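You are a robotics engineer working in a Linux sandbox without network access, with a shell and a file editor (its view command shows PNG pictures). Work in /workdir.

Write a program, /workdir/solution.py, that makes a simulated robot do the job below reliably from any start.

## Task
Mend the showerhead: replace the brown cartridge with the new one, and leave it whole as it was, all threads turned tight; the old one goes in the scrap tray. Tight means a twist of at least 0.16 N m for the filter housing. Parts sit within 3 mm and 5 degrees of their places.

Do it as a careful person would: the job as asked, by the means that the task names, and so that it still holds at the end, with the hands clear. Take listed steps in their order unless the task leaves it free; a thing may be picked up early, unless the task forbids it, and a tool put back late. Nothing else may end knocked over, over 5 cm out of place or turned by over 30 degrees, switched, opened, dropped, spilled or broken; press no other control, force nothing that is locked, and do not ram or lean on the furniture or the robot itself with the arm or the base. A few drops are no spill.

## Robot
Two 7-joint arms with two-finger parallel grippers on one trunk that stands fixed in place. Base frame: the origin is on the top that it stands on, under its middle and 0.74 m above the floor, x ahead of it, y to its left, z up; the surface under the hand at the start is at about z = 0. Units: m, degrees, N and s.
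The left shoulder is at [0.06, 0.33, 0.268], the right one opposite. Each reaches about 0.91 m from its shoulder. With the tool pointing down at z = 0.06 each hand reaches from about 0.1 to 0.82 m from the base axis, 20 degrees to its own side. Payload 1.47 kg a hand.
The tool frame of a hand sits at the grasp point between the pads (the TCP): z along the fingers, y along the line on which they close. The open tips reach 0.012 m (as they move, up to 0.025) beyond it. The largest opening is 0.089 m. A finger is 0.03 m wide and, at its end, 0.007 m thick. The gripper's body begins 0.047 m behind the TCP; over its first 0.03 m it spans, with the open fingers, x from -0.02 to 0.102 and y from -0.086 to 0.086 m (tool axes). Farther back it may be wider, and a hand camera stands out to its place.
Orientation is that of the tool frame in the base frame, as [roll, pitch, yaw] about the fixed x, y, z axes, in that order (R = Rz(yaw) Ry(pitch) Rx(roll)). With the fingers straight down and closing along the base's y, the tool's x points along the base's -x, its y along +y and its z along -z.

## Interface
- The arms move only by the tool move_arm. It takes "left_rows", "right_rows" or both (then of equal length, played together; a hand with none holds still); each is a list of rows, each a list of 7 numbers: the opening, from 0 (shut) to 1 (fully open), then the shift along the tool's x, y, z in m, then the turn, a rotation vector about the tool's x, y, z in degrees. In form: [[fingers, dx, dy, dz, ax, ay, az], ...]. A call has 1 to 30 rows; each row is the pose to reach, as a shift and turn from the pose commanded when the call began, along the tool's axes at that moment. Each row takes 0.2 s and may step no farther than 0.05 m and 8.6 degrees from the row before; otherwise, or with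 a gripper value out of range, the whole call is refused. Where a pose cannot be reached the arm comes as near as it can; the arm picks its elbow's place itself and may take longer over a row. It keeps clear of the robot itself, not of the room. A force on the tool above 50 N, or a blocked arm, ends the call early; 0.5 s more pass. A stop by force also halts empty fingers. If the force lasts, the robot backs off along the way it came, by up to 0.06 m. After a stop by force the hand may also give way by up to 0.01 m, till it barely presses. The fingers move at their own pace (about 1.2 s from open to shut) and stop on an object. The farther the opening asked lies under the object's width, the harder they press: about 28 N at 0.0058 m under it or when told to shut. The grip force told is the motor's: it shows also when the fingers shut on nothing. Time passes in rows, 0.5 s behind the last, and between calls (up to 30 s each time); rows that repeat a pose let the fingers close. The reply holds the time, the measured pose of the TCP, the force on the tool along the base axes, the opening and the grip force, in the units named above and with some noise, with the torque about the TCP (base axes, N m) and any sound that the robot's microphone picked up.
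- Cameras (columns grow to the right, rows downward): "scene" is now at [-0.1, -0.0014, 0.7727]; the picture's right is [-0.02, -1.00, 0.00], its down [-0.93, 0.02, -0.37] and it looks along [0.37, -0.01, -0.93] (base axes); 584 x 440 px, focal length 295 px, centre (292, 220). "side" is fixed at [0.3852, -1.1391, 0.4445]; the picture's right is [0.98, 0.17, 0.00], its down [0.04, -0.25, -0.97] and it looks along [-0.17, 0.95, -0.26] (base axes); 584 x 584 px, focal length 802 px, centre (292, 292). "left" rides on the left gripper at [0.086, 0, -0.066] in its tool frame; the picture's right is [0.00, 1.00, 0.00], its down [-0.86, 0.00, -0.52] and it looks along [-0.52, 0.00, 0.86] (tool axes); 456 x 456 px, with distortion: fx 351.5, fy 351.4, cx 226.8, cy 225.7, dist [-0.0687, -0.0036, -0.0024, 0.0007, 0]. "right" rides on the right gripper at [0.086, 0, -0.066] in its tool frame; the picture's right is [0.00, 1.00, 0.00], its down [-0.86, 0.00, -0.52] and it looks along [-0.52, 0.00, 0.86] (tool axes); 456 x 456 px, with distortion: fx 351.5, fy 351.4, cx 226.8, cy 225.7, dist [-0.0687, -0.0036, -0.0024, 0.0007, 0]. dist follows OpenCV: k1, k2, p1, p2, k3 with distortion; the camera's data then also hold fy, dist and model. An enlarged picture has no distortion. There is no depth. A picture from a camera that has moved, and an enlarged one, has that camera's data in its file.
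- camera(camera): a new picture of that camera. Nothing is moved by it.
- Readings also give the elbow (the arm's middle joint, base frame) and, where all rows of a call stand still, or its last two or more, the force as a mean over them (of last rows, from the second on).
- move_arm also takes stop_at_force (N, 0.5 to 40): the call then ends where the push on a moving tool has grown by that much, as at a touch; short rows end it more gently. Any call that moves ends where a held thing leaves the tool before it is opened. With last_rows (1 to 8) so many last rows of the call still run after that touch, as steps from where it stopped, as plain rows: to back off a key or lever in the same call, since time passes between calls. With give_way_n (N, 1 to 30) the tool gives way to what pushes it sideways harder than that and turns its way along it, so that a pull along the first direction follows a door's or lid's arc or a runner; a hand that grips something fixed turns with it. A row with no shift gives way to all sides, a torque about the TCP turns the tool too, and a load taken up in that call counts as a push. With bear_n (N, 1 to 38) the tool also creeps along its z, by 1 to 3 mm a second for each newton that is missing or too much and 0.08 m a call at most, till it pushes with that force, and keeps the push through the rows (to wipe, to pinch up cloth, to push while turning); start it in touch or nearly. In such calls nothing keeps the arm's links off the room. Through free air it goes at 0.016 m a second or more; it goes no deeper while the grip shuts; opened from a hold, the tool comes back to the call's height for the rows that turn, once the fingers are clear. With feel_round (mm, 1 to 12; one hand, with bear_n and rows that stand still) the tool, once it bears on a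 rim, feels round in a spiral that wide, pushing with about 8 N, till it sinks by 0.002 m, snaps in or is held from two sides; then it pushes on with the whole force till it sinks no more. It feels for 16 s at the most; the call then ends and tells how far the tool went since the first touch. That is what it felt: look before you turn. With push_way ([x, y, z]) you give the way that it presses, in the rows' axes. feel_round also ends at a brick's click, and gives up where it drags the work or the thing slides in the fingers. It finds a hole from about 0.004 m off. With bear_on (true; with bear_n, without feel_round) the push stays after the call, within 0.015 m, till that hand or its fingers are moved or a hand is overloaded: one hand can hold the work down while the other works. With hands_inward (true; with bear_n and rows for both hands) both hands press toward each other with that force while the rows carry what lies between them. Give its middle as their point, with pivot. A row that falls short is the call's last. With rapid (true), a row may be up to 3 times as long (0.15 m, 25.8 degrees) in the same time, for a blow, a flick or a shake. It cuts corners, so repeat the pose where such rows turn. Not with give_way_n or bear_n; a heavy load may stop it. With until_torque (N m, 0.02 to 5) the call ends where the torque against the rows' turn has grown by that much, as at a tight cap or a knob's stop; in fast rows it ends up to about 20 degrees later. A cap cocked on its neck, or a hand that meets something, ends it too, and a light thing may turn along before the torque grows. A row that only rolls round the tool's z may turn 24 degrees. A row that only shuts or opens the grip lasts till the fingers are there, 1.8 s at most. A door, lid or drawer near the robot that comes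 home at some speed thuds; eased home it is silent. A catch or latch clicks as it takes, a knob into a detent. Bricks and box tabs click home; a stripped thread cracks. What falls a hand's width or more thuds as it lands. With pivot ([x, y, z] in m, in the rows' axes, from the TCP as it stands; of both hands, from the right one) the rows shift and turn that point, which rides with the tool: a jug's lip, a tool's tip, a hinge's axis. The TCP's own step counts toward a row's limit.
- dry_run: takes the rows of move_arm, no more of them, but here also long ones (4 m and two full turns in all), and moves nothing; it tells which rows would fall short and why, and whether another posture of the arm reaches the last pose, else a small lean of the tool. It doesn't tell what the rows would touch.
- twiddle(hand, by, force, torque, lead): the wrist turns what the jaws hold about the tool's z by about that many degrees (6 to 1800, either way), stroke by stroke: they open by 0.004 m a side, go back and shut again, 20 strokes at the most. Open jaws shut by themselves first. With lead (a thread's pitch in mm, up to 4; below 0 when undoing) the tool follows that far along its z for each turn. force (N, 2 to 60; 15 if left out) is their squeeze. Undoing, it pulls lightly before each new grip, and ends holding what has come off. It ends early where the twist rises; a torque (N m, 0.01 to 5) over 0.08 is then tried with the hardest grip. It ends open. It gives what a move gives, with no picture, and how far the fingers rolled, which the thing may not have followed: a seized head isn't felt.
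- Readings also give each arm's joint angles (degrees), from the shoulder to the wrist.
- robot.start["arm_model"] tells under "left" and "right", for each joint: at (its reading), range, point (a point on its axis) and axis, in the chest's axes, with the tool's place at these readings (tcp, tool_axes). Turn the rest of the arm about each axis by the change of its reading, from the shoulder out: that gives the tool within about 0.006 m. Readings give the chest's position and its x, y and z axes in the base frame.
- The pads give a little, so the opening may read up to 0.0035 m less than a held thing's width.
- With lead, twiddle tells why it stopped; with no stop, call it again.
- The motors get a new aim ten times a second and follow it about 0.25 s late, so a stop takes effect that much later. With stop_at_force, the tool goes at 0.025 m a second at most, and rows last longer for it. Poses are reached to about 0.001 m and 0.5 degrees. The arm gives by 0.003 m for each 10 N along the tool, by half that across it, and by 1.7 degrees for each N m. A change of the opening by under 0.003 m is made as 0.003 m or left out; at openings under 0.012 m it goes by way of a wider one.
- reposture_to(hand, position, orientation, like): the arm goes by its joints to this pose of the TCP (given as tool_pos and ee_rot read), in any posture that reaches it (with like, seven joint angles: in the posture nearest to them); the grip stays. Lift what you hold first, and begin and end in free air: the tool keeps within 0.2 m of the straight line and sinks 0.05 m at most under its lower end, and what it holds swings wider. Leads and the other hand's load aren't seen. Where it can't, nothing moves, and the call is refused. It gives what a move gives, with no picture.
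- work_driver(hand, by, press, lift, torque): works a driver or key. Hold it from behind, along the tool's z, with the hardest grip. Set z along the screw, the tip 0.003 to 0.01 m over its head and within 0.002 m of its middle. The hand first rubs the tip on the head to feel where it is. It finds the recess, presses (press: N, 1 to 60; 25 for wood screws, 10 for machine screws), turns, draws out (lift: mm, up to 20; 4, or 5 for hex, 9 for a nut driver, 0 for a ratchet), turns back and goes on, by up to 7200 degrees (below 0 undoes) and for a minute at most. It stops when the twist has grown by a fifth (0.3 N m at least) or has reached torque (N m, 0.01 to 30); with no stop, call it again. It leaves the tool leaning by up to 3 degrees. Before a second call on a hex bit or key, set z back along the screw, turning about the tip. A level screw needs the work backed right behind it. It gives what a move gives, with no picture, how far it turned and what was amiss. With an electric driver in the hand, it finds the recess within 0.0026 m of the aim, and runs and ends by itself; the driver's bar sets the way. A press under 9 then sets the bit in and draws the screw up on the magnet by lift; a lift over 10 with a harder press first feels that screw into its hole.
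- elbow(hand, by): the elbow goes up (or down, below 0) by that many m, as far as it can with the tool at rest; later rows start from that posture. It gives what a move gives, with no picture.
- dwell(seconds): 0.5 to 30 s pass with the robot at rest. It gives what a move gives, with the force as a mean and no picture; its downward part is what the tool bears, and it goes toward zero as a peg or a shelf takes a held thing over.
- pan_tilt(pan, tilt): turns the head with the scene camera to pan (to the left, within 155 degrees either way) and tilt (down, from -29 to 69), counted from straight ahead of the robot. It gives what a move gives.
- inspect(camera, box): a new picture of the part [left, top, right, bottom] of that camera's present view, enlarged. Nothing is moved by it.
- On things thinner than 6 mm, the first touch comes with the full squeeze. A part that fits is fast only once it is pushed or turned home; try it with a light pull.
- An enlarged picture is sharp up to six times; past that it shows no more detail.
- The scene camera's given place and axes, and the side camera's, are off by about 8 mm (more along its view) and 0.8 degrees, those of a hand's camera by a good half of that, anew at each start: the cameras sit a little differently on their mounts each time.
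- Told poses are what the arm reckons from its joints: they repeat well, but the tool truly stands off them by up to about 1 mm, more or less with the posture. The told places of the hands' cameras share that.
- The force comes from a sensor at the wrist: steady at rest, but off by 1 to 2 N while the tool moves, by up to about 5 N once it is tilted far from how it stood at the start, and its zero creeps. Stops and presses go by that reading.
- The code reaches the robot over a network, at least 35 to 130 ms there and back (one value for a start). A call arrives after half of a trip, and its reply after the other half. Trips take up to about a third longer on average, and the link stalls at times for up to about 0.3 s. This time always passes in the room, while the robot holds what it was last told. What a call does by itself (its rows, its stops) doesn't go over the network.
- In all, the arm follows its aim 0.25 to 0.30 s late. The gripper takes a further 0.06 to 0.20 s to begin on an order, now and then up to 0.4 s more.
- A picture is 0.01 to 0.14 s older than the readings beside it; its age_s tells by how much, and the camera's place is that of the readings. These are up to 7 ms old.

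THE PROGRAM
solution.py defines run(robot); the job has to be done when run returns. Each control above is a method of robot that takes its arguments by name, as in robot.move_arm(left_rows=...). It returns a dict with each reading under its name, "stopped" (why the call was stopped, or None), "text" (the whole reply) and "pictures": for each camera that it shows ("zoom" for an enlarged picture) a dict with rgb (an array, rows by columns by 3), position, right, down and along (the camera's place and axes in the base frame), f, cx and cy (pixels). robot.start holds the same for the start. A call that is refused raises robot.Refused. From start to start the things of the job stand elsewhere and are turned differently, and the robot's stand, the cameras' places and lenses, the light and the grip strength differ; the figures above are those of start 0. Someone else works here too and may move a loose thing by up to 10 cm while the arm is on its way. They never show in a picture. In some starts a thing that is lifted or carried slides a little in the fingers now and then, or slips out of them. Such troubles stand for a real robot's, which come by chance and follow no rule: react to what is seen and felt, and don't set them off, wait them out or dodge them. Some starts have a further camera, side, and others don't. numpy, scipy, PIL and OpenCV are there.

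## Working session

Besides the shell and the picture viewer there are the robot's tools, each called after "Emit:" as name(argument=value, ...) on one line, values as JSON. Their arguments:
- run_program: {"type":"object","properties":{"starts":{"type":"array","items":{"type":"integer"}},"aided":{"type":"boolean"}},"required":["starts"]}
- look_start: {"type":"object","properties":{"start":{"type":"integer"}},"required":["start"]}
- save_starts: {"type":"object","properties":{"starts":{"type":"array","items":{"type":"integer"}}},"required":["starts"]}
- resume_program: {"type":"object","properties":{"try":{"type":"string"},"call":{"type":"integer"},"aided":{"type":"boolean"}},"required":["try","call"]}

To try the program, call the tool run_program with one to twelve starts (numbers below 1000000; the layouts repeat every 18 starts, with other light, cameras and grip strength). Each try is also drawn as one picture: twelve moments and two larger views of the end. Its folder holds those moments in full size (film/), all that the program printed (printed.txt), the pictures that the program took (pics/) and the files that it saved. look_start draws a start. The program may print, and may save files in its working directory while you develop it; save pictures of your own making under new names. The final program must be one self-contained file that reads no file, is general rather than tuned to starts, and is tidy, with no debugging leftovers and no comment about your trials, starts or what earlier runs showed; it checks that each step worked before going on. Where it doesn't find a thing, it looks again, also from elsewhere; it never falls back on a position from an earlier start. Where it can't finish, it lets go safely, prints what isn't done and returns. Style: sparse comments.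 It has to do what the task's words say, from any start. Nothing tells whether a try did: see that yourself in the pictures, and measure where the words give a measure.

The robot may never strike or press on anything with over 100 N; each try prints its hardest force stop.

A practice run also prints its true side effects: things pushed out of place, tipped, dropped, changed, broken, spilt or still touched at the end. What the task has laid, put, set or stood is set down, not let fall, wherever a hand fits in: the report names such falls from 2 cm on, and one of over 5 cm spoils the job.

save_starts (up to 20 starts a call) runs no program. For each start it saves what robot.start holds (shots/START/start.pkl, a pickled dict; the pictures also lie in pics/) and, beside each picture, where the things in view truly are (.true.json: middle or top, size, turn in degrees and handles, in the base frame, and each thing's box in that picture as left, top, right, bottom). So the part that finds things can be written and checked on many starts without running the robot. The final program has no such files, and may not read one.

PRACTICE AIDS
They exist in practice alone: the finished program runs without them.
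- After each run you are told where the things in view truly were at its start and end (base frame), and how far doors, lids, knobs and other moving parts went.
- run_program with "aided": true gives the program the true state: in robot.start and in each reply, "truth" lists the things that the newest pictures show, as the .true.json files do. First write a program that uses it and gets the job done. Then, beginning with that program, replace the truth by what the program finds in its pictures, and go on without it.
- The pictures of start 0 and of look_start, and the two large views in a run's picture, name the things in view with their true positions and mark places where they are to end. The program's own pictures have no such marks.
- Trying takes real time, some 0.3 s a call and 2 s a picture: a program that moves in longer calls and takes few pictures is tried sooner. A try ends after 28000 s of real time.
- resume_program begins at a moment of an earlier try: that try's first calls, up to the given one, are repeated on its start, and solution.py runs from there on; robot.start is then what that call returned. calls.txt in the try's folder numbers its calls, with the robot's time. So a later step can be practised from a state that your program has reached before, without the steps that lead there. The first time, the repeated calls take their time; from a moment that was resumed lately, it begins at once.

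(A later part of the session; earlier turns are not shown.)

View /workdir/tmp/v.png

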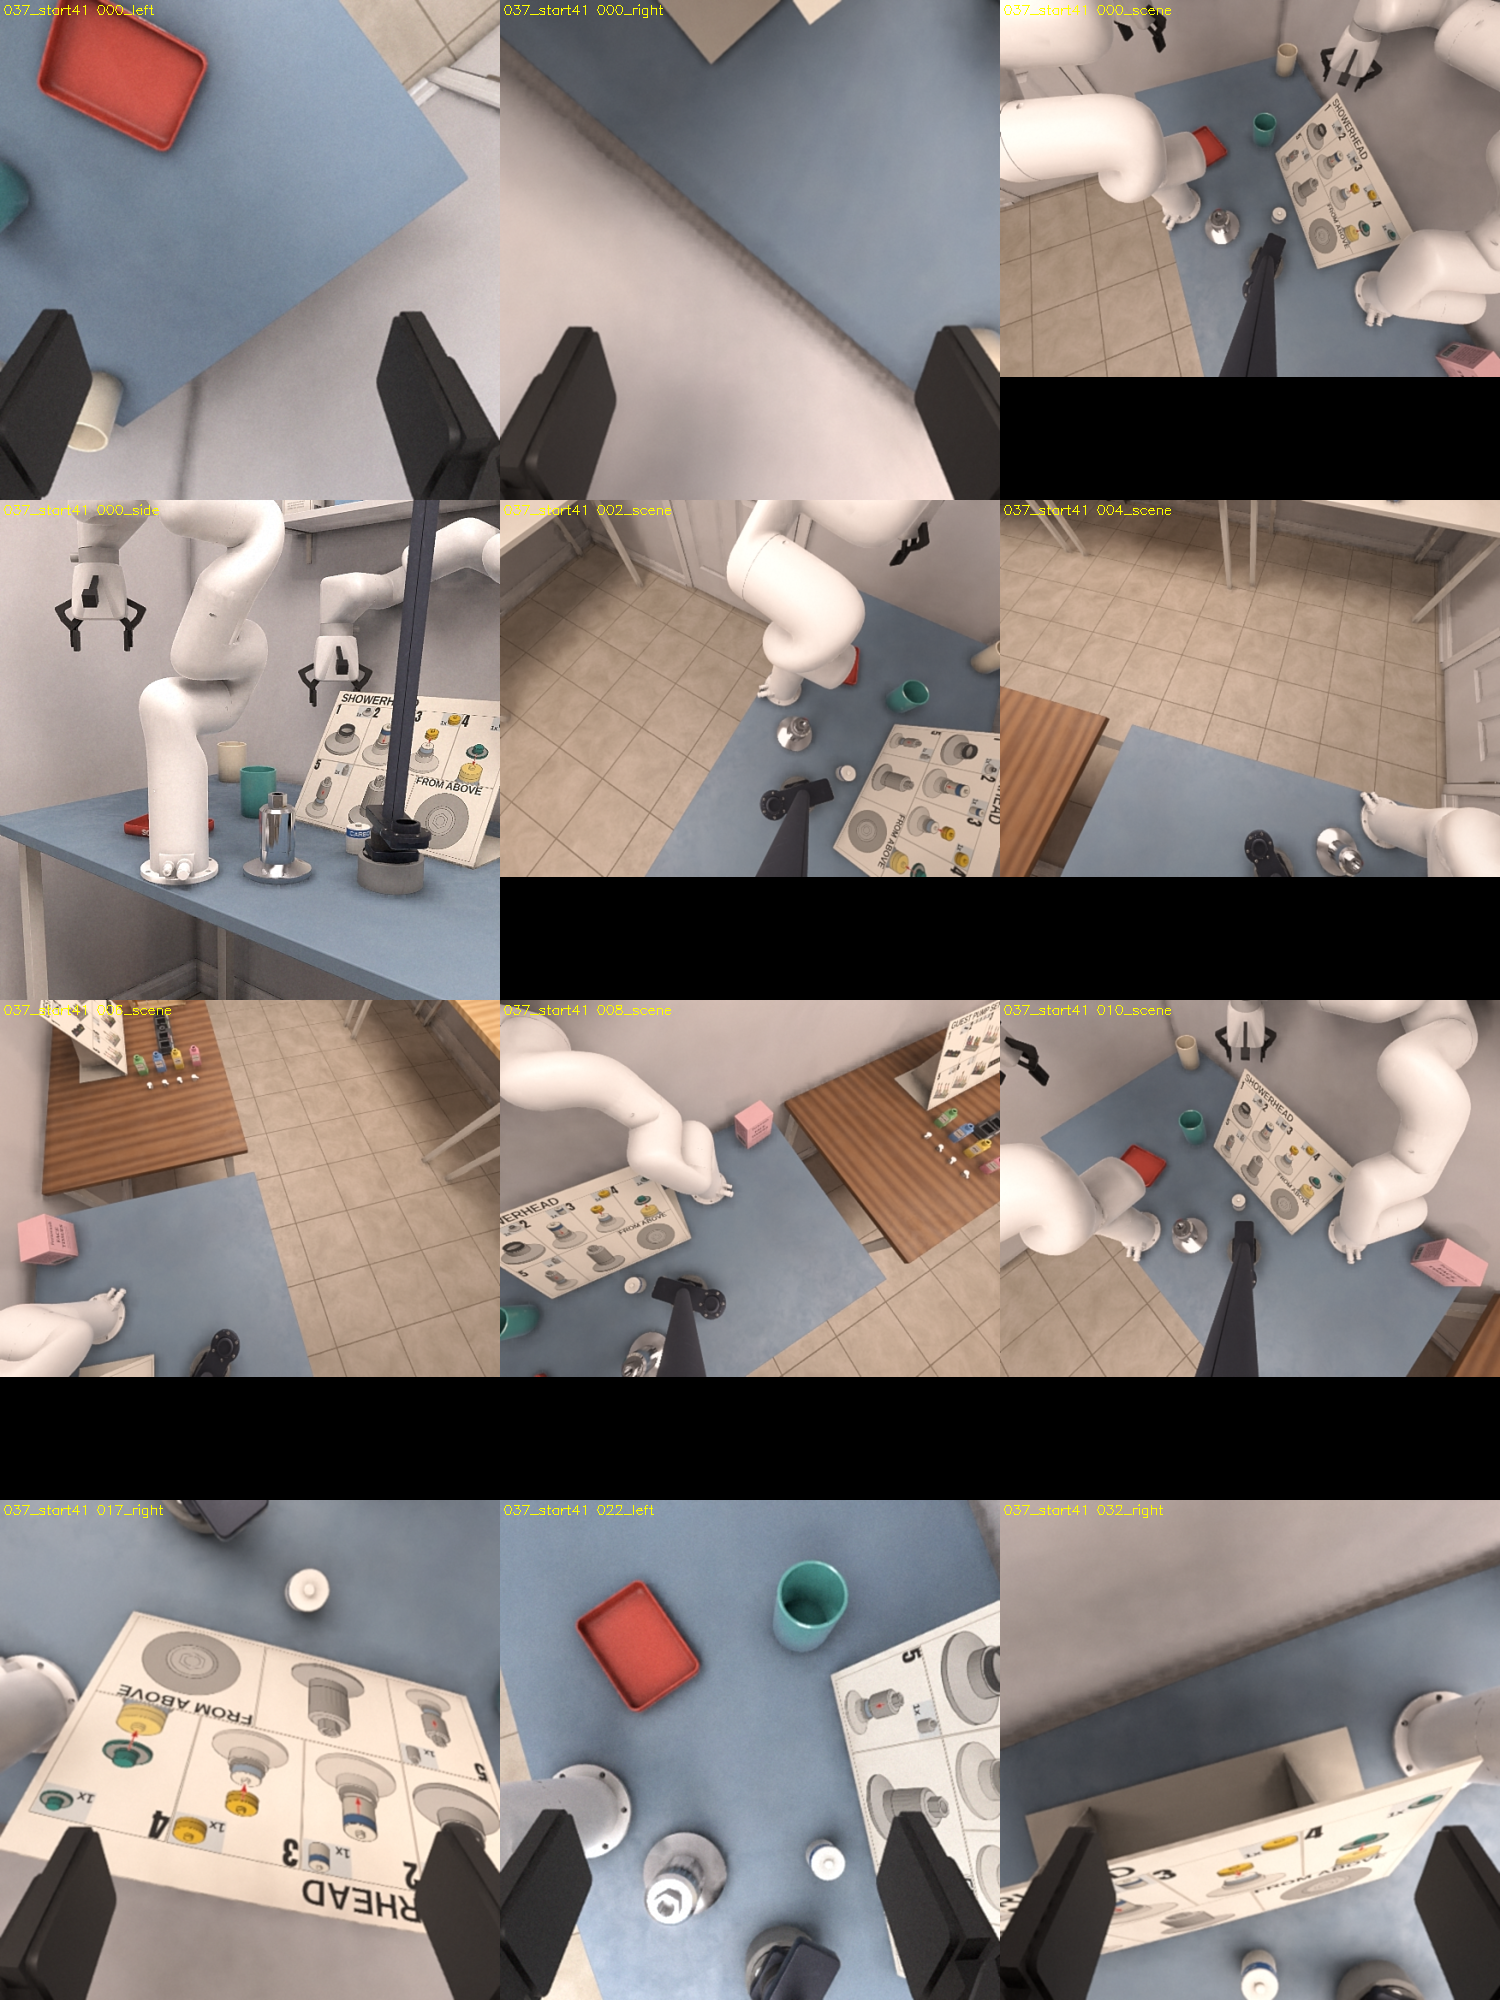

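```bash
cd /workdir && wc -l src/* && cat dev/mk.sh && cat src/a_kin.py
```

```text
  366 src/a_kin.py
  163 src/b_view.py
  141 src/c_parts.py
  452 src/d_plan.py
  299 src/e_bench.py
  248 src/f_job.py
 1669 total
#!/bin/bash
cd /workdir; cat src/*.py > tmp/final.py; if [ "$1" = final ]; then cp tmp/final.py solution.py; else cat tmp/final.py dev/debug.py $1 > solution.py; fi; python -m py_compile solution.py; python -m pyflakes tmp/final.py 2>/dev/null; wc -l tmp/final.py
"""Replace the showerhead's brown cartridge with the new one and put the old one in the scrap tray."""
import copy
import itertools
import math
from contextlib import suppress
from dataclasses import dataclass

import cv2
import numpy as np
from scipy import ndimage
from scipy.optimize import least_squares
from scipy.spatial.transform import Rotation


class Trouble(Exception):
    """A step did not go as planned."""


class Refusal(Trouble):
    """The robot would not make a move."""


class Stuck(Trouble):
    """A part did not come off."""


# ---------------------------------------------------------------- geometry
# A pose is [x, y, z, yaw, tilt]: the TCP, the heading of the hand camera's side and the wrist's lean that way.

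def spin(axis, deg):
    a = np.radians(np.asarray(deg, float))
    i, j = (axis + 1) % 3, (axis + 2) % 3
    R = np.zeros(a.shape + (3, 3))
    R[..., axis, axis] = 1
    R[..., i, i] = R[..., j, j] = np.cos(a)
    R[..., j, i] = np.sin(a)
    R[..., i, j] = -R[..., j, i]
    return R


def apply(R, v):
    return (R @ np.asarray(v, float)[..., None])[..., 0]


def flip(R):
    return np.swapaxes(R, -1, -2)


def length(v):
    return np.sqrt((np.asarray(v) ** 2).sum(-1))


def unit(v):
    return v / np.maximum(length(v), 1e-9)[..., None]


def wrap(deg):
    return (deg + 180) % 360 - 180


def heading(deg):
    return np.stack([np.cos(np.radians(deg)), np.sin(np.radians(deg))], -1)


def at_height(xy, z):
    xy = np.asarray(xy, float)
    shape = np.broadcast_shapes(xy.shape[:-1], np.shape(z))
    return np.concatenate([np.broadcast_to(xy, shape + (2,)), np.broadcast_to(z, shape)[..., None]], -1)


def patch(centre, reach, step):
    steps = np.arange(-round(reach / step), round(reach / step) + 1) * step
    return np.stack(np.meshgrid(steps, steps, indexing="ij"), -1) + centre


def pose_at(place, z, yaw, tilt=0.0, back=0.0):
    """The pose over a place, drawn back toward the camera's side."""
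    x, y = np.moveaxis(place + back * heading(yaw), -1, 0)
    return np.stack(np.broadcast_arrays(x, y, z, yaw, tilt), -1)


def attitude(pose):
    return spin(2, pose[..., 3]) @ np.diag([1.0, -1, -1]) @ spin(1, -pose[..., 4])


def between(a, b, step, turn):
    """Evenly spaced poses after a, up to b."""
    d = np.asarray(b, float) - a
    count = max(1, math.ceil(max(length(d[..., :3]).max() / step, length(d[..., 3:]).max() / turn)))
    return [a + d * (i + 1) / count for i in range(count)]


def piecewise(function, items, size=400):
    return np.concatenate([function(some) for some in np.array_split(items, len(items) // size + 1)], -1)


def beads(*capsules):
    """Balls [x, y, z, radius] that fill capsules (end, end, radius)."""
    balls = []
    for a, b, r in capsules:
        count = 1 + math.ceil(math.dist(a, b) / max(r, 0.025))
        balls += [[*p, r] for p in np.linspace(a, b, count)]
    return np.array(balls)


def sized(centres, radii):
    return np.concatenate([centres, np.broadcast_to(radii, centres.shape[:-1] + (1,))], -1)


def gap_to(balls, others):
    """The gap from each ball to the nearest of the others."""
    p, o = balls[..., :3].reshape(-1, 3).astype(np.float32), others[:, :3].astype(np.float32)
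    squares = (p * p).sum(1)[:, None] + (o * o).sum(1) - 2 * p @ o.T
    gaps = (np.sqrt(np.maximum(squares, 0)) - others[:, 3].astype(np.float32)).min(1)
    return gaps.reshape(balls.shape[:-1]) - balls[..., 3]


# ---------------------------------------------------------------- the robot's build

OPENING, PALM, TIPS = 0.089, 0.047, 0.0245
GIVE = np.array([0.00015, 0.00015, 0.0003])
UPPER, FORE, WRIST = np.array([0.0525, 0, 0.293]), np.array([-0.0775, 0, 0.3425]), np.array([-0.076, 0, 0.2468])
TOOL = np.diag([-1.0, -1, 1])
CAMERA, CAMERA_AXES = np.array([0.086, 0, -0.066]), np.array([[0, 1, 0], [-0.86, 0, -0.52], [-0.52, 0, 0.86]])
LINKS = {
    1: beads(((0, .075, 0), (0, .075, .11), .05), ((0, .035, .12), (0, 0, .12), .048), ((0, 0, .17), (0, 0, .17), .048)),
    2: beads(((0, 0, .22), (.026, 0, .256), .048), ((.0525, 0, .293), (.0525, -.08, .293), .047)),
    3: beads(((-.026, -.08, .032), (-.052, -.08, .065), .045), ((-.0775, -.08, .097), (-.0775, 0, .107), .045)),
    4: beads(((0, 0, -.19), (0, 0, -.105), .044), ((0, .013, -.07), (0, .04, 0), .04)),
    5: beads(((0, 0, 0), (-.038, 0, 0), .042), ((-.076, 0, -.015), (-.076, 0, .085), .04)),
}
HAND = beads(*[((0, s * .018, -.13), (0, s * .018, -.08), .034) for s in (1, -1)],
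             *[((0, s * .067, -.06), (0, s * .052, -.041), .014) for s in (1, -1)],
             ((.091, 0, -.084), (.091, 0, -.084), .021), ((-.043, 0, -.09), (-.043, 0, -.112), .022),
             *[((0, s * .04, -.016), (0, s * .038, .008), .014) for s in (1, -1)])
FINGER_BALLS = 4
PEDESTALS = [((.06, y, .03), (.06, y, .28), .05) for y in (.33, -.33)]
MAST = [((0, 0, 0), (0, 0, .04), .048), ((-.07, 0, .1), (.045, 0, .1), .03), ((0, 0, .1), (-.16, 0, .72), .03)]
TRUNK = beads(*PEDESTALS, *MAST)
FEET = [((.06, .33), .065), ((.06, -.33), .065), ((0, 0), .06), ((.045, 0), .04)]
TRUNK_BERTH = beads(*[(a, b, r + .022) for a, b, r in PEDESTALS], *MAST, ((-.15, 0, .77), (-.12, 0, .77), .13))


class Chain:
    """Kinematics of one arm, for arrays of postures."""

    def __init__(self, side, limits):
        self.side, self.limits = side, np.array(limits)
        self.sign = -1 if side == "left" else 1
        self.shoulder = np.array([0.06, -0.33 * self.sign, 0.268])
        self.shells = {k: b * [1, self.sign, 1, 1] for k, b in LINKS.items()} | {6: HAND * [-1, -1, 1, 1]}
        self.link = np.concatenate([[k] * len(b) for k, b in self.shells.items()])

    def frames(self, q):
        R, o, turns, origins = np.eye(3), self.shoulder + np.zeros(q.shape[:-1] + (3,)), [], []
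        for i in range(7):
            o = o + R @ {3: UPPER, 4: FORE, 6: WRIST}.get(i, np.zeros(3))
            R = R @ (spin(1, q[..., i]) if i % 2 else spin(2, self.sign * q[..., i]))
            turns.append(R)
            origins.append(o)
        return turns, origins

    def tool(self, q):
        turns, origins = self.frames(q)
        return origins[6], turns[6] @ TOOL

    def balls(self, q):
        turns, origins = self.frames(q)
        centres = np.concatenate([origins[k][..., None, :] + b[:, :3] @ flip(turns[k]) for k, b in self.shells.items()], -2)
        return sized(centres, np.concatenate([b[:, 3:] for b in self.shells.values()]))

    def slack(self, q):
        return np.minimum(q - self.limits[:, 0], self.limits[:, 1] - q).min(-1)

    def swivel(self, q):
        """How far the elbow has swung from its highest place round the line from shoulder to wrist."""
        elbow, wrist = (point - self.shoulder for point in self.frames(q)[1][3:5])
        cosine = (unit(np.cross(wrist, elbow)) * unit(np.cross(wrist, [0, 0, 1]))).sum(-1)
        return np.degrees(np.arccos(np.clip(cosine, -1, 1)))

    def postures(self, poses, step=6):
        """The postures that reach the poses, each with the number of its pose."""
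        q7 = np.arange(-156, 157, step, dtype=float)
        R6 = (attitude(poses) @ TOOL)[:, None] @ spin(2, -self.sign * q7)
        d = poses[:, None, :3] - R6 @ WRIST - self.shoulder
        lu, lf = length(UPPER), length(FORE)
        with np.errstate(invalid="ignore", divide="ignore"):
            q4 = np.arccos(((d * d).sum(-1) - lu ** 2 - lf ** 2) / (2 * lu * lf))
            q4 += math.atan2(UPPER[0], UPPER[2]) - math.atan2(FORE[0], FORE[2])
            bend = spin(1, np.degrees(q4))
            e1 = unit(UPPER + bend @ FORE)
            e2 = np.broadcast_to([0.0, 1, 0], e1.shape)
            e3, E1 = np.cross(e1, e2), unit(d)
            k = (E1 * R6[..., 1]).sum(-1)
            n = unit(R6[..., 1] - k[..., None] * E1)
            swivel = np.arccos(-(bend[..., 2] * e1).sum(-1) * k / ((bend[..., 2] * e3).sum(-1) * np.sqrt(1 - k * k)))
        found = []
        for way in (1, -1):
            E3 = np.cos(swivel)[..., None] * n + way * np.sin(swivel)[..., None] * np.cross(E1, n)
            S = np.stack([E1, np.cross(E3, E1), E3], -1) @ np.stack([e1, e2, e3], -2)
            M = flip(S @ bend) @ R6
            for lean in (1, -1):
                found.append(np.degrees(np.stack([
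                    self.sign * np.arctan2(lean * S[..., 1, 2], lean * S[..., 0, 2]),
                    lean * np.arccos(np.clip(S[..., 2, 2], -1, 1)),
                    self.sign * np.arctan2(lean * S[..., 2, 1], -lean * S[..., 2, 0]), q4,
                    self.sign * np.arctan2(-M[..., 0, 1], M[..., 1, 1]), np.arctan2(-M[..., 2, 0], M[..., 2, 2]),
                    np.radians(q7) + 0 * q4], -1)))
        q = np.concatenate(found, 1)
        usable = self.slack(q) > 10
        return q[usable], np.nonzero(usable)[0]

    def follow(self, q, pose):
        """The posture that a short straight move to the pose ends in."""
        p, R = pose[..., :3], attitude(pose)
        for _ in range(2):
            turns, origins = self.frames(q)
            axes = np.stack([turns[i][..., 1] if i % 2 else self.sign * turns[i][..., 2] for i in range(7)], -2)
            J = flip(np.concatenate([np.cross(axes, origins[6][..., None, :] - np.stack(origins, -2)), axes], -1))
            error = np.concatenate([p - origins[6], 0.5 * np.cross(flip(turns[6] @ TOOL), flip(R)).sum(-2)], -1)
            q = q + np.degrees(apply(flip(J), np.linalg.solve(J @ flip(J) + 1e-5 * np.eye(6), error[..., None])[..., 0]))
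        return q


class Arm(Chain):
    """One arm of the robot, with the pose that it was last told."""

    def __init__(self, robot, readings, side):
        super().__init__(side, robot.start["arm_model"][side]["range"])
        self.robot, self.readings = robot, readings
        self.opening, self.pose, self.held = OPENING, np.zeros(5), None
        self.tare()

    def read(self, name):
        return np.array(self.readings[f"{self.side}_{name}"])

    @property
    def q(self):
        return self.read("joint angles")

    @property
    def place(self):
        return self.read("tool_pos")

    @property
    def turn(self):
        return Rotation.from_euler("xyz", self.read("ee_rot"), degrees=True).as_matrix()

    @property
    def force(self):
        return self.read("force") - self.zero

    @property
    def twist(self):
        return self.read("ft_torque")[2] - self.rest

    @property
    def holds(self):
        return self.read("grip_force") > 2 and abs(self.read("finger_gap") - self.held.part.width) < 0.0035

    @property
    def body(self):
        return np.concatenate([self.balls(self.q), self.load(self.q)])

    def load(self, q):
        """The balls of what the hand holds, in the postures."""
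        if not self.held:
            return np.zeros(q.shape[:-1] + (0, 4))
        pose = np.array([0, 0, 0, 0, self.held.tilt])
        balls, (place, turn) = self.held.balls(pose), self.tool(q)
        return sized(place[..., None, :] + balls[:, :3] @ attitude(pose) @ flip(turn), balls[:, 3:])

    def call(self, control, **arguments):
        try:
            reply = getattr(self.robot, control)(**arguments)
        except self.robot.Refused as refusal:
            raise Refusal(f"{control} was refused: {refusal}") from None
        self.readings.update(reply)
        return reply

    def tare(self):
        """Take the present force and pose as those of a hand in free air."""
        self.zero, self.rest = self.read("force"), self.read("ft_torque")[2]
        self.sync()

    def sync(self):
        self.aim = self.turn
        yaw = math.degrees(math.atan2(self.aim[0, 1], -self.aim[1, 1]))
        tilt = math.degrees(math.atan2(-self.aim[2, 0], -self.aim[2, 2]))
        place = self.place - self.force * GIVE
        self.pose = np.array([*place, self.pose[3] + wrap(yaw - self.pose[3]), tilt])

    def go(self, goal, step=0.025, turn=8.0, **guard):
        """Move in a straight line. Tells whether the hand got there without a stop."""
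        poses = between(self.pose, goal, step, turn)
        batch = int(160 / max(turn, 8))
        askew = self.aim @ attitude(self.pose).T
        if np.trace(askew) > 2.997:
            askew = np.eye(3)
        for i in range(0, len(poses), batch):
            rows = [[self.opening / OPENING, *(self.aim.T @ (p[:3] - self.pose[:3])).tolist(),
                     *Rotation.from_matrix(self.aim.T @ askew @ attitude(p)).as_rotvec(degrees=True).tolist()]
                    for p in poses[i:i + batch]]
            reply = self.call("move_arm", **{f"{self.side}_rows": rows}, **guard)
            self.pose = poses[i:i + batch][-1]
            self.aim = askew @ attitude(self.pose)
            stopped = reply["stopped"] or "short" in reply["text"]
            if stopped:
                self.sync()
            self.check_load()
            if stopped:
                return False
        return True

    def check_load(self):
        if self.held and not self.holds:
            raise Trouble(f"the {self.held.part.name} slipped out of the fingers")

    def shift(self, x=0.0, y=0.0, z=0.0, yaw=0.0, **options):
        return self.go(self.pose + [x, y, z, yaw, 0], **options)

    def level(self, z, **options):
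        return self.shift(z=z - self.pose[2], **options)

    def reach(self, goal, **options):
        """Move through free air and take out what error is left."""
        goal = goal + [0, 0, 0, 360 * round((self.pose[3] - goal[3]) / 360), 0]
        for _ in range(3):
            if not self.go(goal, **options):
                raise Trouble(f"the {self.side} hand was stopped on its way")
            self.tare()
            if length(self.place - goal[:3]) < 0.0005:
                return

    def bear(self, force, lowest):
        """Press down with a force, giving way sideways. Tells whether it was met above the lowest height."""
        for _ in range(20):
            missing = force - self.force[2]
            if abs(missing) < 0.8 + 0.08 * force:
                return True
            if missing > 0 and self.place[2] < lowest:
                break
            sink = np.clip(0.9 * GIVE[2] * missing, -0.003, 0.003)
            self.shift(*0.6 * GIVE[:2] * self.force[:2], -max(sink, 0.002) if self.force[2] < 1 else -sink)
        return False

    def land(self, z, force, depth=0.006):
        """Come down gently on something near the height z; gives the height at which it bears the force, or -1."""
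        if self.level(min(z + 0.014, self.pose[2]), step=0.005, stop_at_force=5):
            self.level(z - depth + 0.002, step=0.0015, stop_at_force=3)
        return self.place[2] if self.bear(force, z - depth) else -1.0

    def grip(self, opening):
        """Drive the fingers to an opening; gives the gap that they come to."""
        self.opening = opening
        self.call("move_arm", **{f"{self.side}_rows": [[opening / OPENING, 0, 0, 0, 0, 0, 0]] * 2})
        return float(self.read("finger_gap"))

    def repose(self, q):
        place, turn = self.tool(q)
        angles = Rotation.from_matrix(turn).as_euler("xyz", degrees=True)
        reply = self.call("reposture_to", hand=self.side, position=place.tolist(), orientation=angles.tolist(), like=q.tolist())
        self.tare()
        self.check_load()
        if reply["stopped"]:
            raise Trouble(f"the {self.side} arm was stopped: {reply['stopped']}")
```

```bash
cd /workdir && cat src/b_view.py src/c_parts.py
```

```text
# ---------------------------------------------------------------- seeing

class View:
    """A picture with its camera's place, and what of it the robot hides."""

    def __init__(self, name, picture):
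        self.name = name
        self.lens = np.array([[picture["f"], 0, picture["cx"]], [0, picture.get("fy", picture["f"]), picture["cy"]], [0, 0, 1]])
        self.place = np.array(picture["position"], float)
        self.axes = np.array([picture["right"], picture["down"], picture["along"]], float)
        self.rgb = np.ascontiguousarray(picture["rgb"], np.uint8)
        if picture.get("dist") is not None:
            self.rgb = cv2.undistort(self.rgb, self.lens, np.array(picture["dist"], float))
        logs = np.log(cv2.GaussianBlur(np.float32(self.rgb), (0, 0), 1.2) + 6)
        red, green, blue = np.moveaxis(logs, -1, 0)
        self.tint = np.dstack([blue - red, 2 * green - red - blue, logs.mean(-1)])
        self.hidden = np.zeros(red.shape, np.float32)
        self.table = None

    def project(self, points):
        p = (points - self.place) @ (self.lens @ self.axes).T
        depth = p[..., 2]
        return np.where(depth[..., None] > 0.02, p[..., :2] / np.maximum(depth, 0.02)[..., None], -1e4), depth

    def sample(self, image, points, outside=0.0):
        pixels = self.project(points)[0].reshape(-1, 2).astype(np.float32)
        padded = np.resize(pixels, (len(pixels) // 1000 + 1, 1000, 2))
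        values = cv2.remap(image, padded, None, cv2.INTER_LINEAR, borderValue=(outside,) * 4)
        return values.reshape(-1, *image.shape[2:])[:len(pixels)].reshape(points.shape[:-1] + image.shape[2:])

    def hide(self, balls):
        for (u, v), depth, radius in zip(*self.project(balls[:, :3]), balls[:, 3]):
            if depth > 0.07:
                cv2.circle(self.hidden, (int(u), int(v)), int(self.lens[0, 0] * radius / depth), 1, -1)

    def shows(self, points):
        return self.sample(self.hidden, points, 1.0) < 0.5

    def tones(self, cells):
        points = at_height(cells, 0)
        return self.sample(self.tint, points)[self.shows(points)]

    def mark_table(self, tone):
        """Count each pixel's tint from the table's tone, and mark the pixels that are like it."""
        self.tint -= np.float32(tone)
        glare = np.clip((cv2.GaussianBlur(np.float32(self.rgb[..., 0]), (0, 0), 1.2) - 220) / 20, 0, 1)
        self.tint[..., 0] -= glare * np.maximum(self.tint[..., 0] + 0.28, 0)
        alike = (length(self.tint[..., :2]) < 0.11) & (self.tint[..., 2] > -0.8) & (self.tint[..., 2] < 0.55)
        self.table = cv2.morphologyEx(np.float32(alike), cv2.MORPH_OPEN, np.ones((3, 3)))


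FINGER_EDGES = np.concatenate([np.linspace(a, b, count) * [1, side, 1] for side in (1, -1) for a, b, count in (
    ((.01, .0445, .0114), (-.01, .0445, .0114), 8), ((-.0148, .0445, .0074), (-.0148, .0445, -.007), 10),
    ((.0151, .047, .0107), (.0151, .05, .0107), 4), ((.0151, .0516, .0087), (.0151, .0516, .003), 5))])


class Mount:
    """How a hand's camera truly sits, found from the outline of the open fingers in its pictures."""

    def __init__(self, arm):
        self.arm, self.masks, self.error = arm, [], np.zeros(6)

    @staticmethod
    def seated(view, error):
        view = copy.copy(view)
        view.place = view.place + 0.0045 * error[:3] @ view.axes
        view.axes = Rotation.from_rotvec(0.45 * error[3:], degrees=True).as_matrix() @ view.axes
        return view

    def correct(self, view):
        light = view.rgb.max(-1)
        blobs = ndimage.label(light < 0.6 * np.median(light))[0]
        corners = np.concatenate([blobs[-30:, 5:20], blobs[-30:, -20:-5]])
        fingers = np.isin(blobs, corners[corners > 0])
        view.hidden = cv2.dilate(np.float32(fingers), np.ones((7, 7)))
        if self.arm.read("finger_gap") > OPENING - 0.0007 and len(self.masks) < 8:
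            self.masks.append(fingers)
            inside = np.mean(self.masks, 0) > 0.7
            away = ndimage.distance_transform_edt(~inside) - ndimage.distance_transform_edt(inside)
            away = ndimage.gaussian_filter(away - 0.5 * np.sign(away), 1)
            edges = self.arm.place + FINGER_EDGES @ self.arm.turn.T

            def misfit(error, noise):
                pixels = self.seated(view, error).project(edges)[0]
                return np.concatenate([ndimage.map_coordinates(away, pixels.T[::-1], order=1, mode="nearest") / noise, error])

            self.error = np.zeros(6)
            for noise in (5, 0.7):
                self.error = least_squares(misfit, self.error, args=(noise,), loss="cauchy", f_scale=2.5).x
        return self.seated(view, self.error)


CELL, TALLEST = 0.01, 0.28
GRID = patch([0, 0], 1.1, CELL)
LEVELS = np.arange(0, 0.42, CELL)


def lookup(field, places):
    return ndimage.map_coordinates(field, np.moveaxis((places - GRID[0, 0]) / CELL, -1, 0), order=1, mode="nearest")


class Room:
    """The table, the walls round it and how high the unknown things on it may be."""

    def __init__(self, views):
        self.bound = np.full(GRID.shape[:2], TALLEST)
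        self.top = length(GRID) < 1.1
        for view in views:
            self.carve(view)
        labels, _ = ndimage.label(ndimage.binary_opening(self.bound == 0, iterations=2))
        sizes = np.bincount(labels.ravel())
        centre, size, angle = cv2.minAreaRect(np.float32(GRID[(labels > 0) & (sizes[labels] > 0.05 * sizes[1:].max())]))
        if size[0] < size[1]:
            size, angle = size[::-1], angle + 90
        self.normals = heading(angle + np.array([90, 270, 0, 180]))
        self.edges = self.normals @ centre + np.repeat(size[::-1], 2) / 2 + CELL
        beyond = GRID @ self.normals.T - self.edges
        self.top = (beyond < 0).all(-1)
        # The floor, unlike the wall, is strongly tinted; it lies beyond the open one of the long edges.
        tints = []
        for edge in (0, 1):
            strip = at_height(GRID[(abs(beyond[..., edge] - 0.1) < 0.05) & (beyond[..., 2:] < -0.2).all(-1)], 0)
            seen = np.concatenate([length(v.sample(v.tint, strip)[v.shows(strip), :2]) for v in views])
            tints.append(np.median(seen) if len(seen) else 0)
        self.front = int(np.argmax(tints))
        self.walls = self.edges + [0, 0, 0.04, 0.04]
        self.walls[self.front] += 0.4
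        self.apron = (beyond[..., self.front] > -0.03) & (beyond[..., 2:] < 0).all(-1)
        self.clear([(place, radius + 0.01) for place, radius in FEET])

    def carve(self, view):
        """Whatever lies before a pixel of bare table is air."""
        berth = 11 if view.name == "scene" else 7
        bare = cv2.erode(view.table * (1 - view.hidden), np.ones((berth, berth)), borderValue=0)
        for z in LEVELS:
            cells = self.top & (self.bound > z)
            self.bound[cells] = np.where(view.sample(bare, at_height(GRID[cells], z)) > 0.9, z, self.bound[cells])

    def clear(self, circles=()):
        """Leave known things (place, radius) out of the map, and work out the distances to the rest."""
        for place, radius in circles:
            self.bound[length(GRID - place) < radius + 0.02] = 0
        height = np.where(self.apron, 0, np.where(self.top, self.bound, TALLEST))
        height[~ndimage.binary_opening(height > 0, np.ones((2, 2)))] = 0
        self.height = ndimage.grey_closing(height, 3)
        self.distance = np.full(GRID.shape[:2] + LEVELS.shape, 9, np.float32)
        for z in np.unique(self.height[self.height > 0]):
            aside = ndimage.distance_transform_edt(self.height < z, CELL)
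            away = np.hypot(np.float32(aside[..., None]), np.float32(np.maximum(LEVELS + CELL - z, 0)))
            self.distance = np.minimum(self.distance, away - CELL / 2)
        self.space = ndimage.distance_transform_edt(self.top & (self.height == 0), CELL)

    def gaps(self, balls):
        """The gap from each ball to the unknown things, the walls and the shelf over the table."""
        x, y, z, radius = np.moveaxis(balls, -1, 0)
        index = [(x - GRID[0, 0, 0]) / CELL, (y - GRID[0, 0, 1]) / CELL, z / CELL]
        things = ndimage.map_coordinates(self.distance, index, order=1, mode="nearest") + np.maximum(z - LEVELS[-1], 0)
        walls = self.walls - balls[..., :2] @ self.normals.T
        back = walls[..., 1 - self.front]
        shelf = np.hypot(np.maximum(back - 0.15, 0), np.maximum(np.where(back < 0.08, 0.57, 0.63) - z, 0))
        return np.minimum(np.minimum(things, shelf), walls.min(-1)) - radius


# ---------------------------------------------------------------- the parts

PALE, GREEN, BROWN, RED = [(-2, 0, 1)], [(0, 1.5, 0)], [(-0.6, 0.8, 0)], [(-0.3, -0.8, 0)]


@dataclass(eq=False)
class Part:
    """An upright round part."""

    name: str
    tiers: list             # its steps as (radius, top)
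    paint: list             # weights on a pixel's tint that make it stand out from the table
    outline: tuple = ()     # the radius that shows, and its height on the near and on the far side
    hold: float = 0.0       # the TCP's height over its foot
    width: float = 0.0
    squeeze: float = 0.0    # the opening to ask for
    seat: float = 0.0       # its foot's height in the showerhead
    proud: float = 0.0      # how much higher it stands when just put on
    leeway: float = 0.003   # landing higher than that, it is on a rim
    push: float = 3.0

    def __post_init__(self):
        self.radius, self.height = self.tiers[0][0], self.tiers[-1][1]
        self.stand(None)

    def stand(self, where):
        """Note that the part is on another part, at a place on the table, or nowhere that is known."""
        self.base, self.spot = (where, None) if isinstance(where, Part) else (None, where)
        self.foot = self.foot_on(where)

    def foot_on(self, where):
        return self.seat if isinstance(where, Head) else where.seat if isinstance(where, Tray) else 0.0

    @property
    def place(self):
        return self.base.place if self.base else self.spot

    def balls(self, place, foot):
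        heights = np.arange(0.012, self.height + 0.005, 0.02)
        radii = np.array([[next((r for r, top in self.tiers if top > z), self.tiers[-1][0])] for z in heights])
        return sized(at_height(place[..., None, :], np.asarray(foot)[..., None] + heights), radii)

    def painted(self, view):
        return (view.tint @ np.float32(self.paint).T).max(-1)

    def contrast(self, view, places, width, count):
        """For each place: the step in paint across the outline at points round it, the paint outside, what shows."""
        out = heading(np.arange(count) * 360 / count)
        away = unit(places - view.place[:2]) @ out.T
        z = self.foot + np.where(away < 0, *self.outline[1:])
        inner, outer = (at_height(places[..., None, :] + out * (self.outline[0] + d), z) for d in (-width, width))
        paint = self.painted(view)
        within, without = view.sample(paint, inner), view.sample(paint, outer)
        return within - without, without, view.shows(inner) & view.shows(outer), away

    def match(self, view, places):
        """How well the part would fit at each place, from 0 to 1, and the share of it that would show."""
        step, without, shown, _ = self.contrast(view, places, 0.005, 24)
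        fits = np.clip(step * 3, 0, 1) * np.clip(1.6 - 3 * without, 0, 1) * shown
        return fits.sum(-1) / np.maximum(shown.sum(-1), 10), shown.mean(-1)

    def measure(self, view, place):
        """The exact place near a rough one."""
        pixel = length(at_height(place, self.foot + self.outline[2]) - view.place) / view.lens[0, 0]
        for reach, step, width in ((0.007, 0.001, 2.5 * pixel), (0.0018, 0.0002, pixel)):
            places = patch(place, reach, step)
            edge, _, shown, _ = self.contrast(view, places, width, 72)
            score = (np.sqrt(np.clip(edge, 0, 0.6)) * shown.all((0, 1))).sum(-1)
            place = places[np.unravel_index(score.argmax(), score.shape)]
        return place


class Cartridge(Part):
    """A filter cartridge. It is light and all of a piece, so it may be carried any way up."""


class Head(Part):
    """The spray head, told by the rim of its disc; what stands on it hides the far side."""

    def contrast(self, view, places, width, count):
        step, without, shown, away = super().contrast(view, places, width, count)
        return step, without, shown & (away < 0.7), away


class Vitamin(Part):
    """The vitamin cartridge with the strainer on it, told from the other cartridges by the strainer's green hub."""

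    def hub(self, view, places):
        return np.clip(8 * view.sample(view.tint[..., 1], at_height(places, self.foot + self.height)), 0, 1)

    def match(self, view, places):
        fit, shown = super().match(view, places)
        return fit * self.hub(view, places), shown


class Tray(Part):
    SIZE = np.array([0.075, 0.055])

    def redness(self, view, places):
        points = at_height(places, 0.018)
        return np.clip(view.sample(self.painted(view), points) * 3 - 1.2, 0, 1), view.shows(points)

    def match(self, view, places):
        spread = patch([0, 0], 0.075, 0.015)
        red, shown = self.redness(view, places[..., None, :] + spread[length(spread) < 0.08])
        return 1.15 * (red * shown).sum(-1) / np.maximum(shown.sum(-1), 45), shown.mean(-1)

    def measure(self, view, place):
        """The middle of the rectangle that takes in the most red and the least else."""
        places, spread = patch(place, 0.15, 0.003), patch([0, 0], 0.096, 0.003)
        red, shown = self.redness(view, places)
        fit = np.max([cv2.filter2D((2 * red - 1) * shown, -1, np.float32((abs(spread @ turn[:2, :2]) < self.SIZE).all(-1)))
                      for turn in spin(2, np.arange(0, 180, 5))], 0)
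        fit[length(places - place) > 0.06] = 0
        return places[fit >= 0.995 * fit.max()].mean(0)


class Grasp:
    """How a part sits in a hand: the TCP's height over its foot, the hand's tilt and how far it is drawn back."""

    def __init__(self, part, hold, tilt=0.0, back=0.0, slant=0.0):
        self.part, self.hold, self.tilt, self.back, self.slant = part, hold, tilt, back, slant

    def pose(self, place, foot, yaw):
        return pose_at(place, foot + self.hold, yaw, self.tilt, self.back)

    def raised(self, pose, z):
        """The pose at the height z on the line by which the hand comes and goes."""
        return pose_at(pose[..., :2], z, pose[..., 3], self.tilt, self.slant * (z - pose[..., 2:3]))

    def place(self, pose):
        return pose[..., :2] - self.back * heading(pose[..., 3])

    def balls(self, pose):
        return self.part.balls(self.place(pose), pose[..., 2] - self.hold)


def place_of(where):
    return where.place if isinstance(where, Part) else where
```

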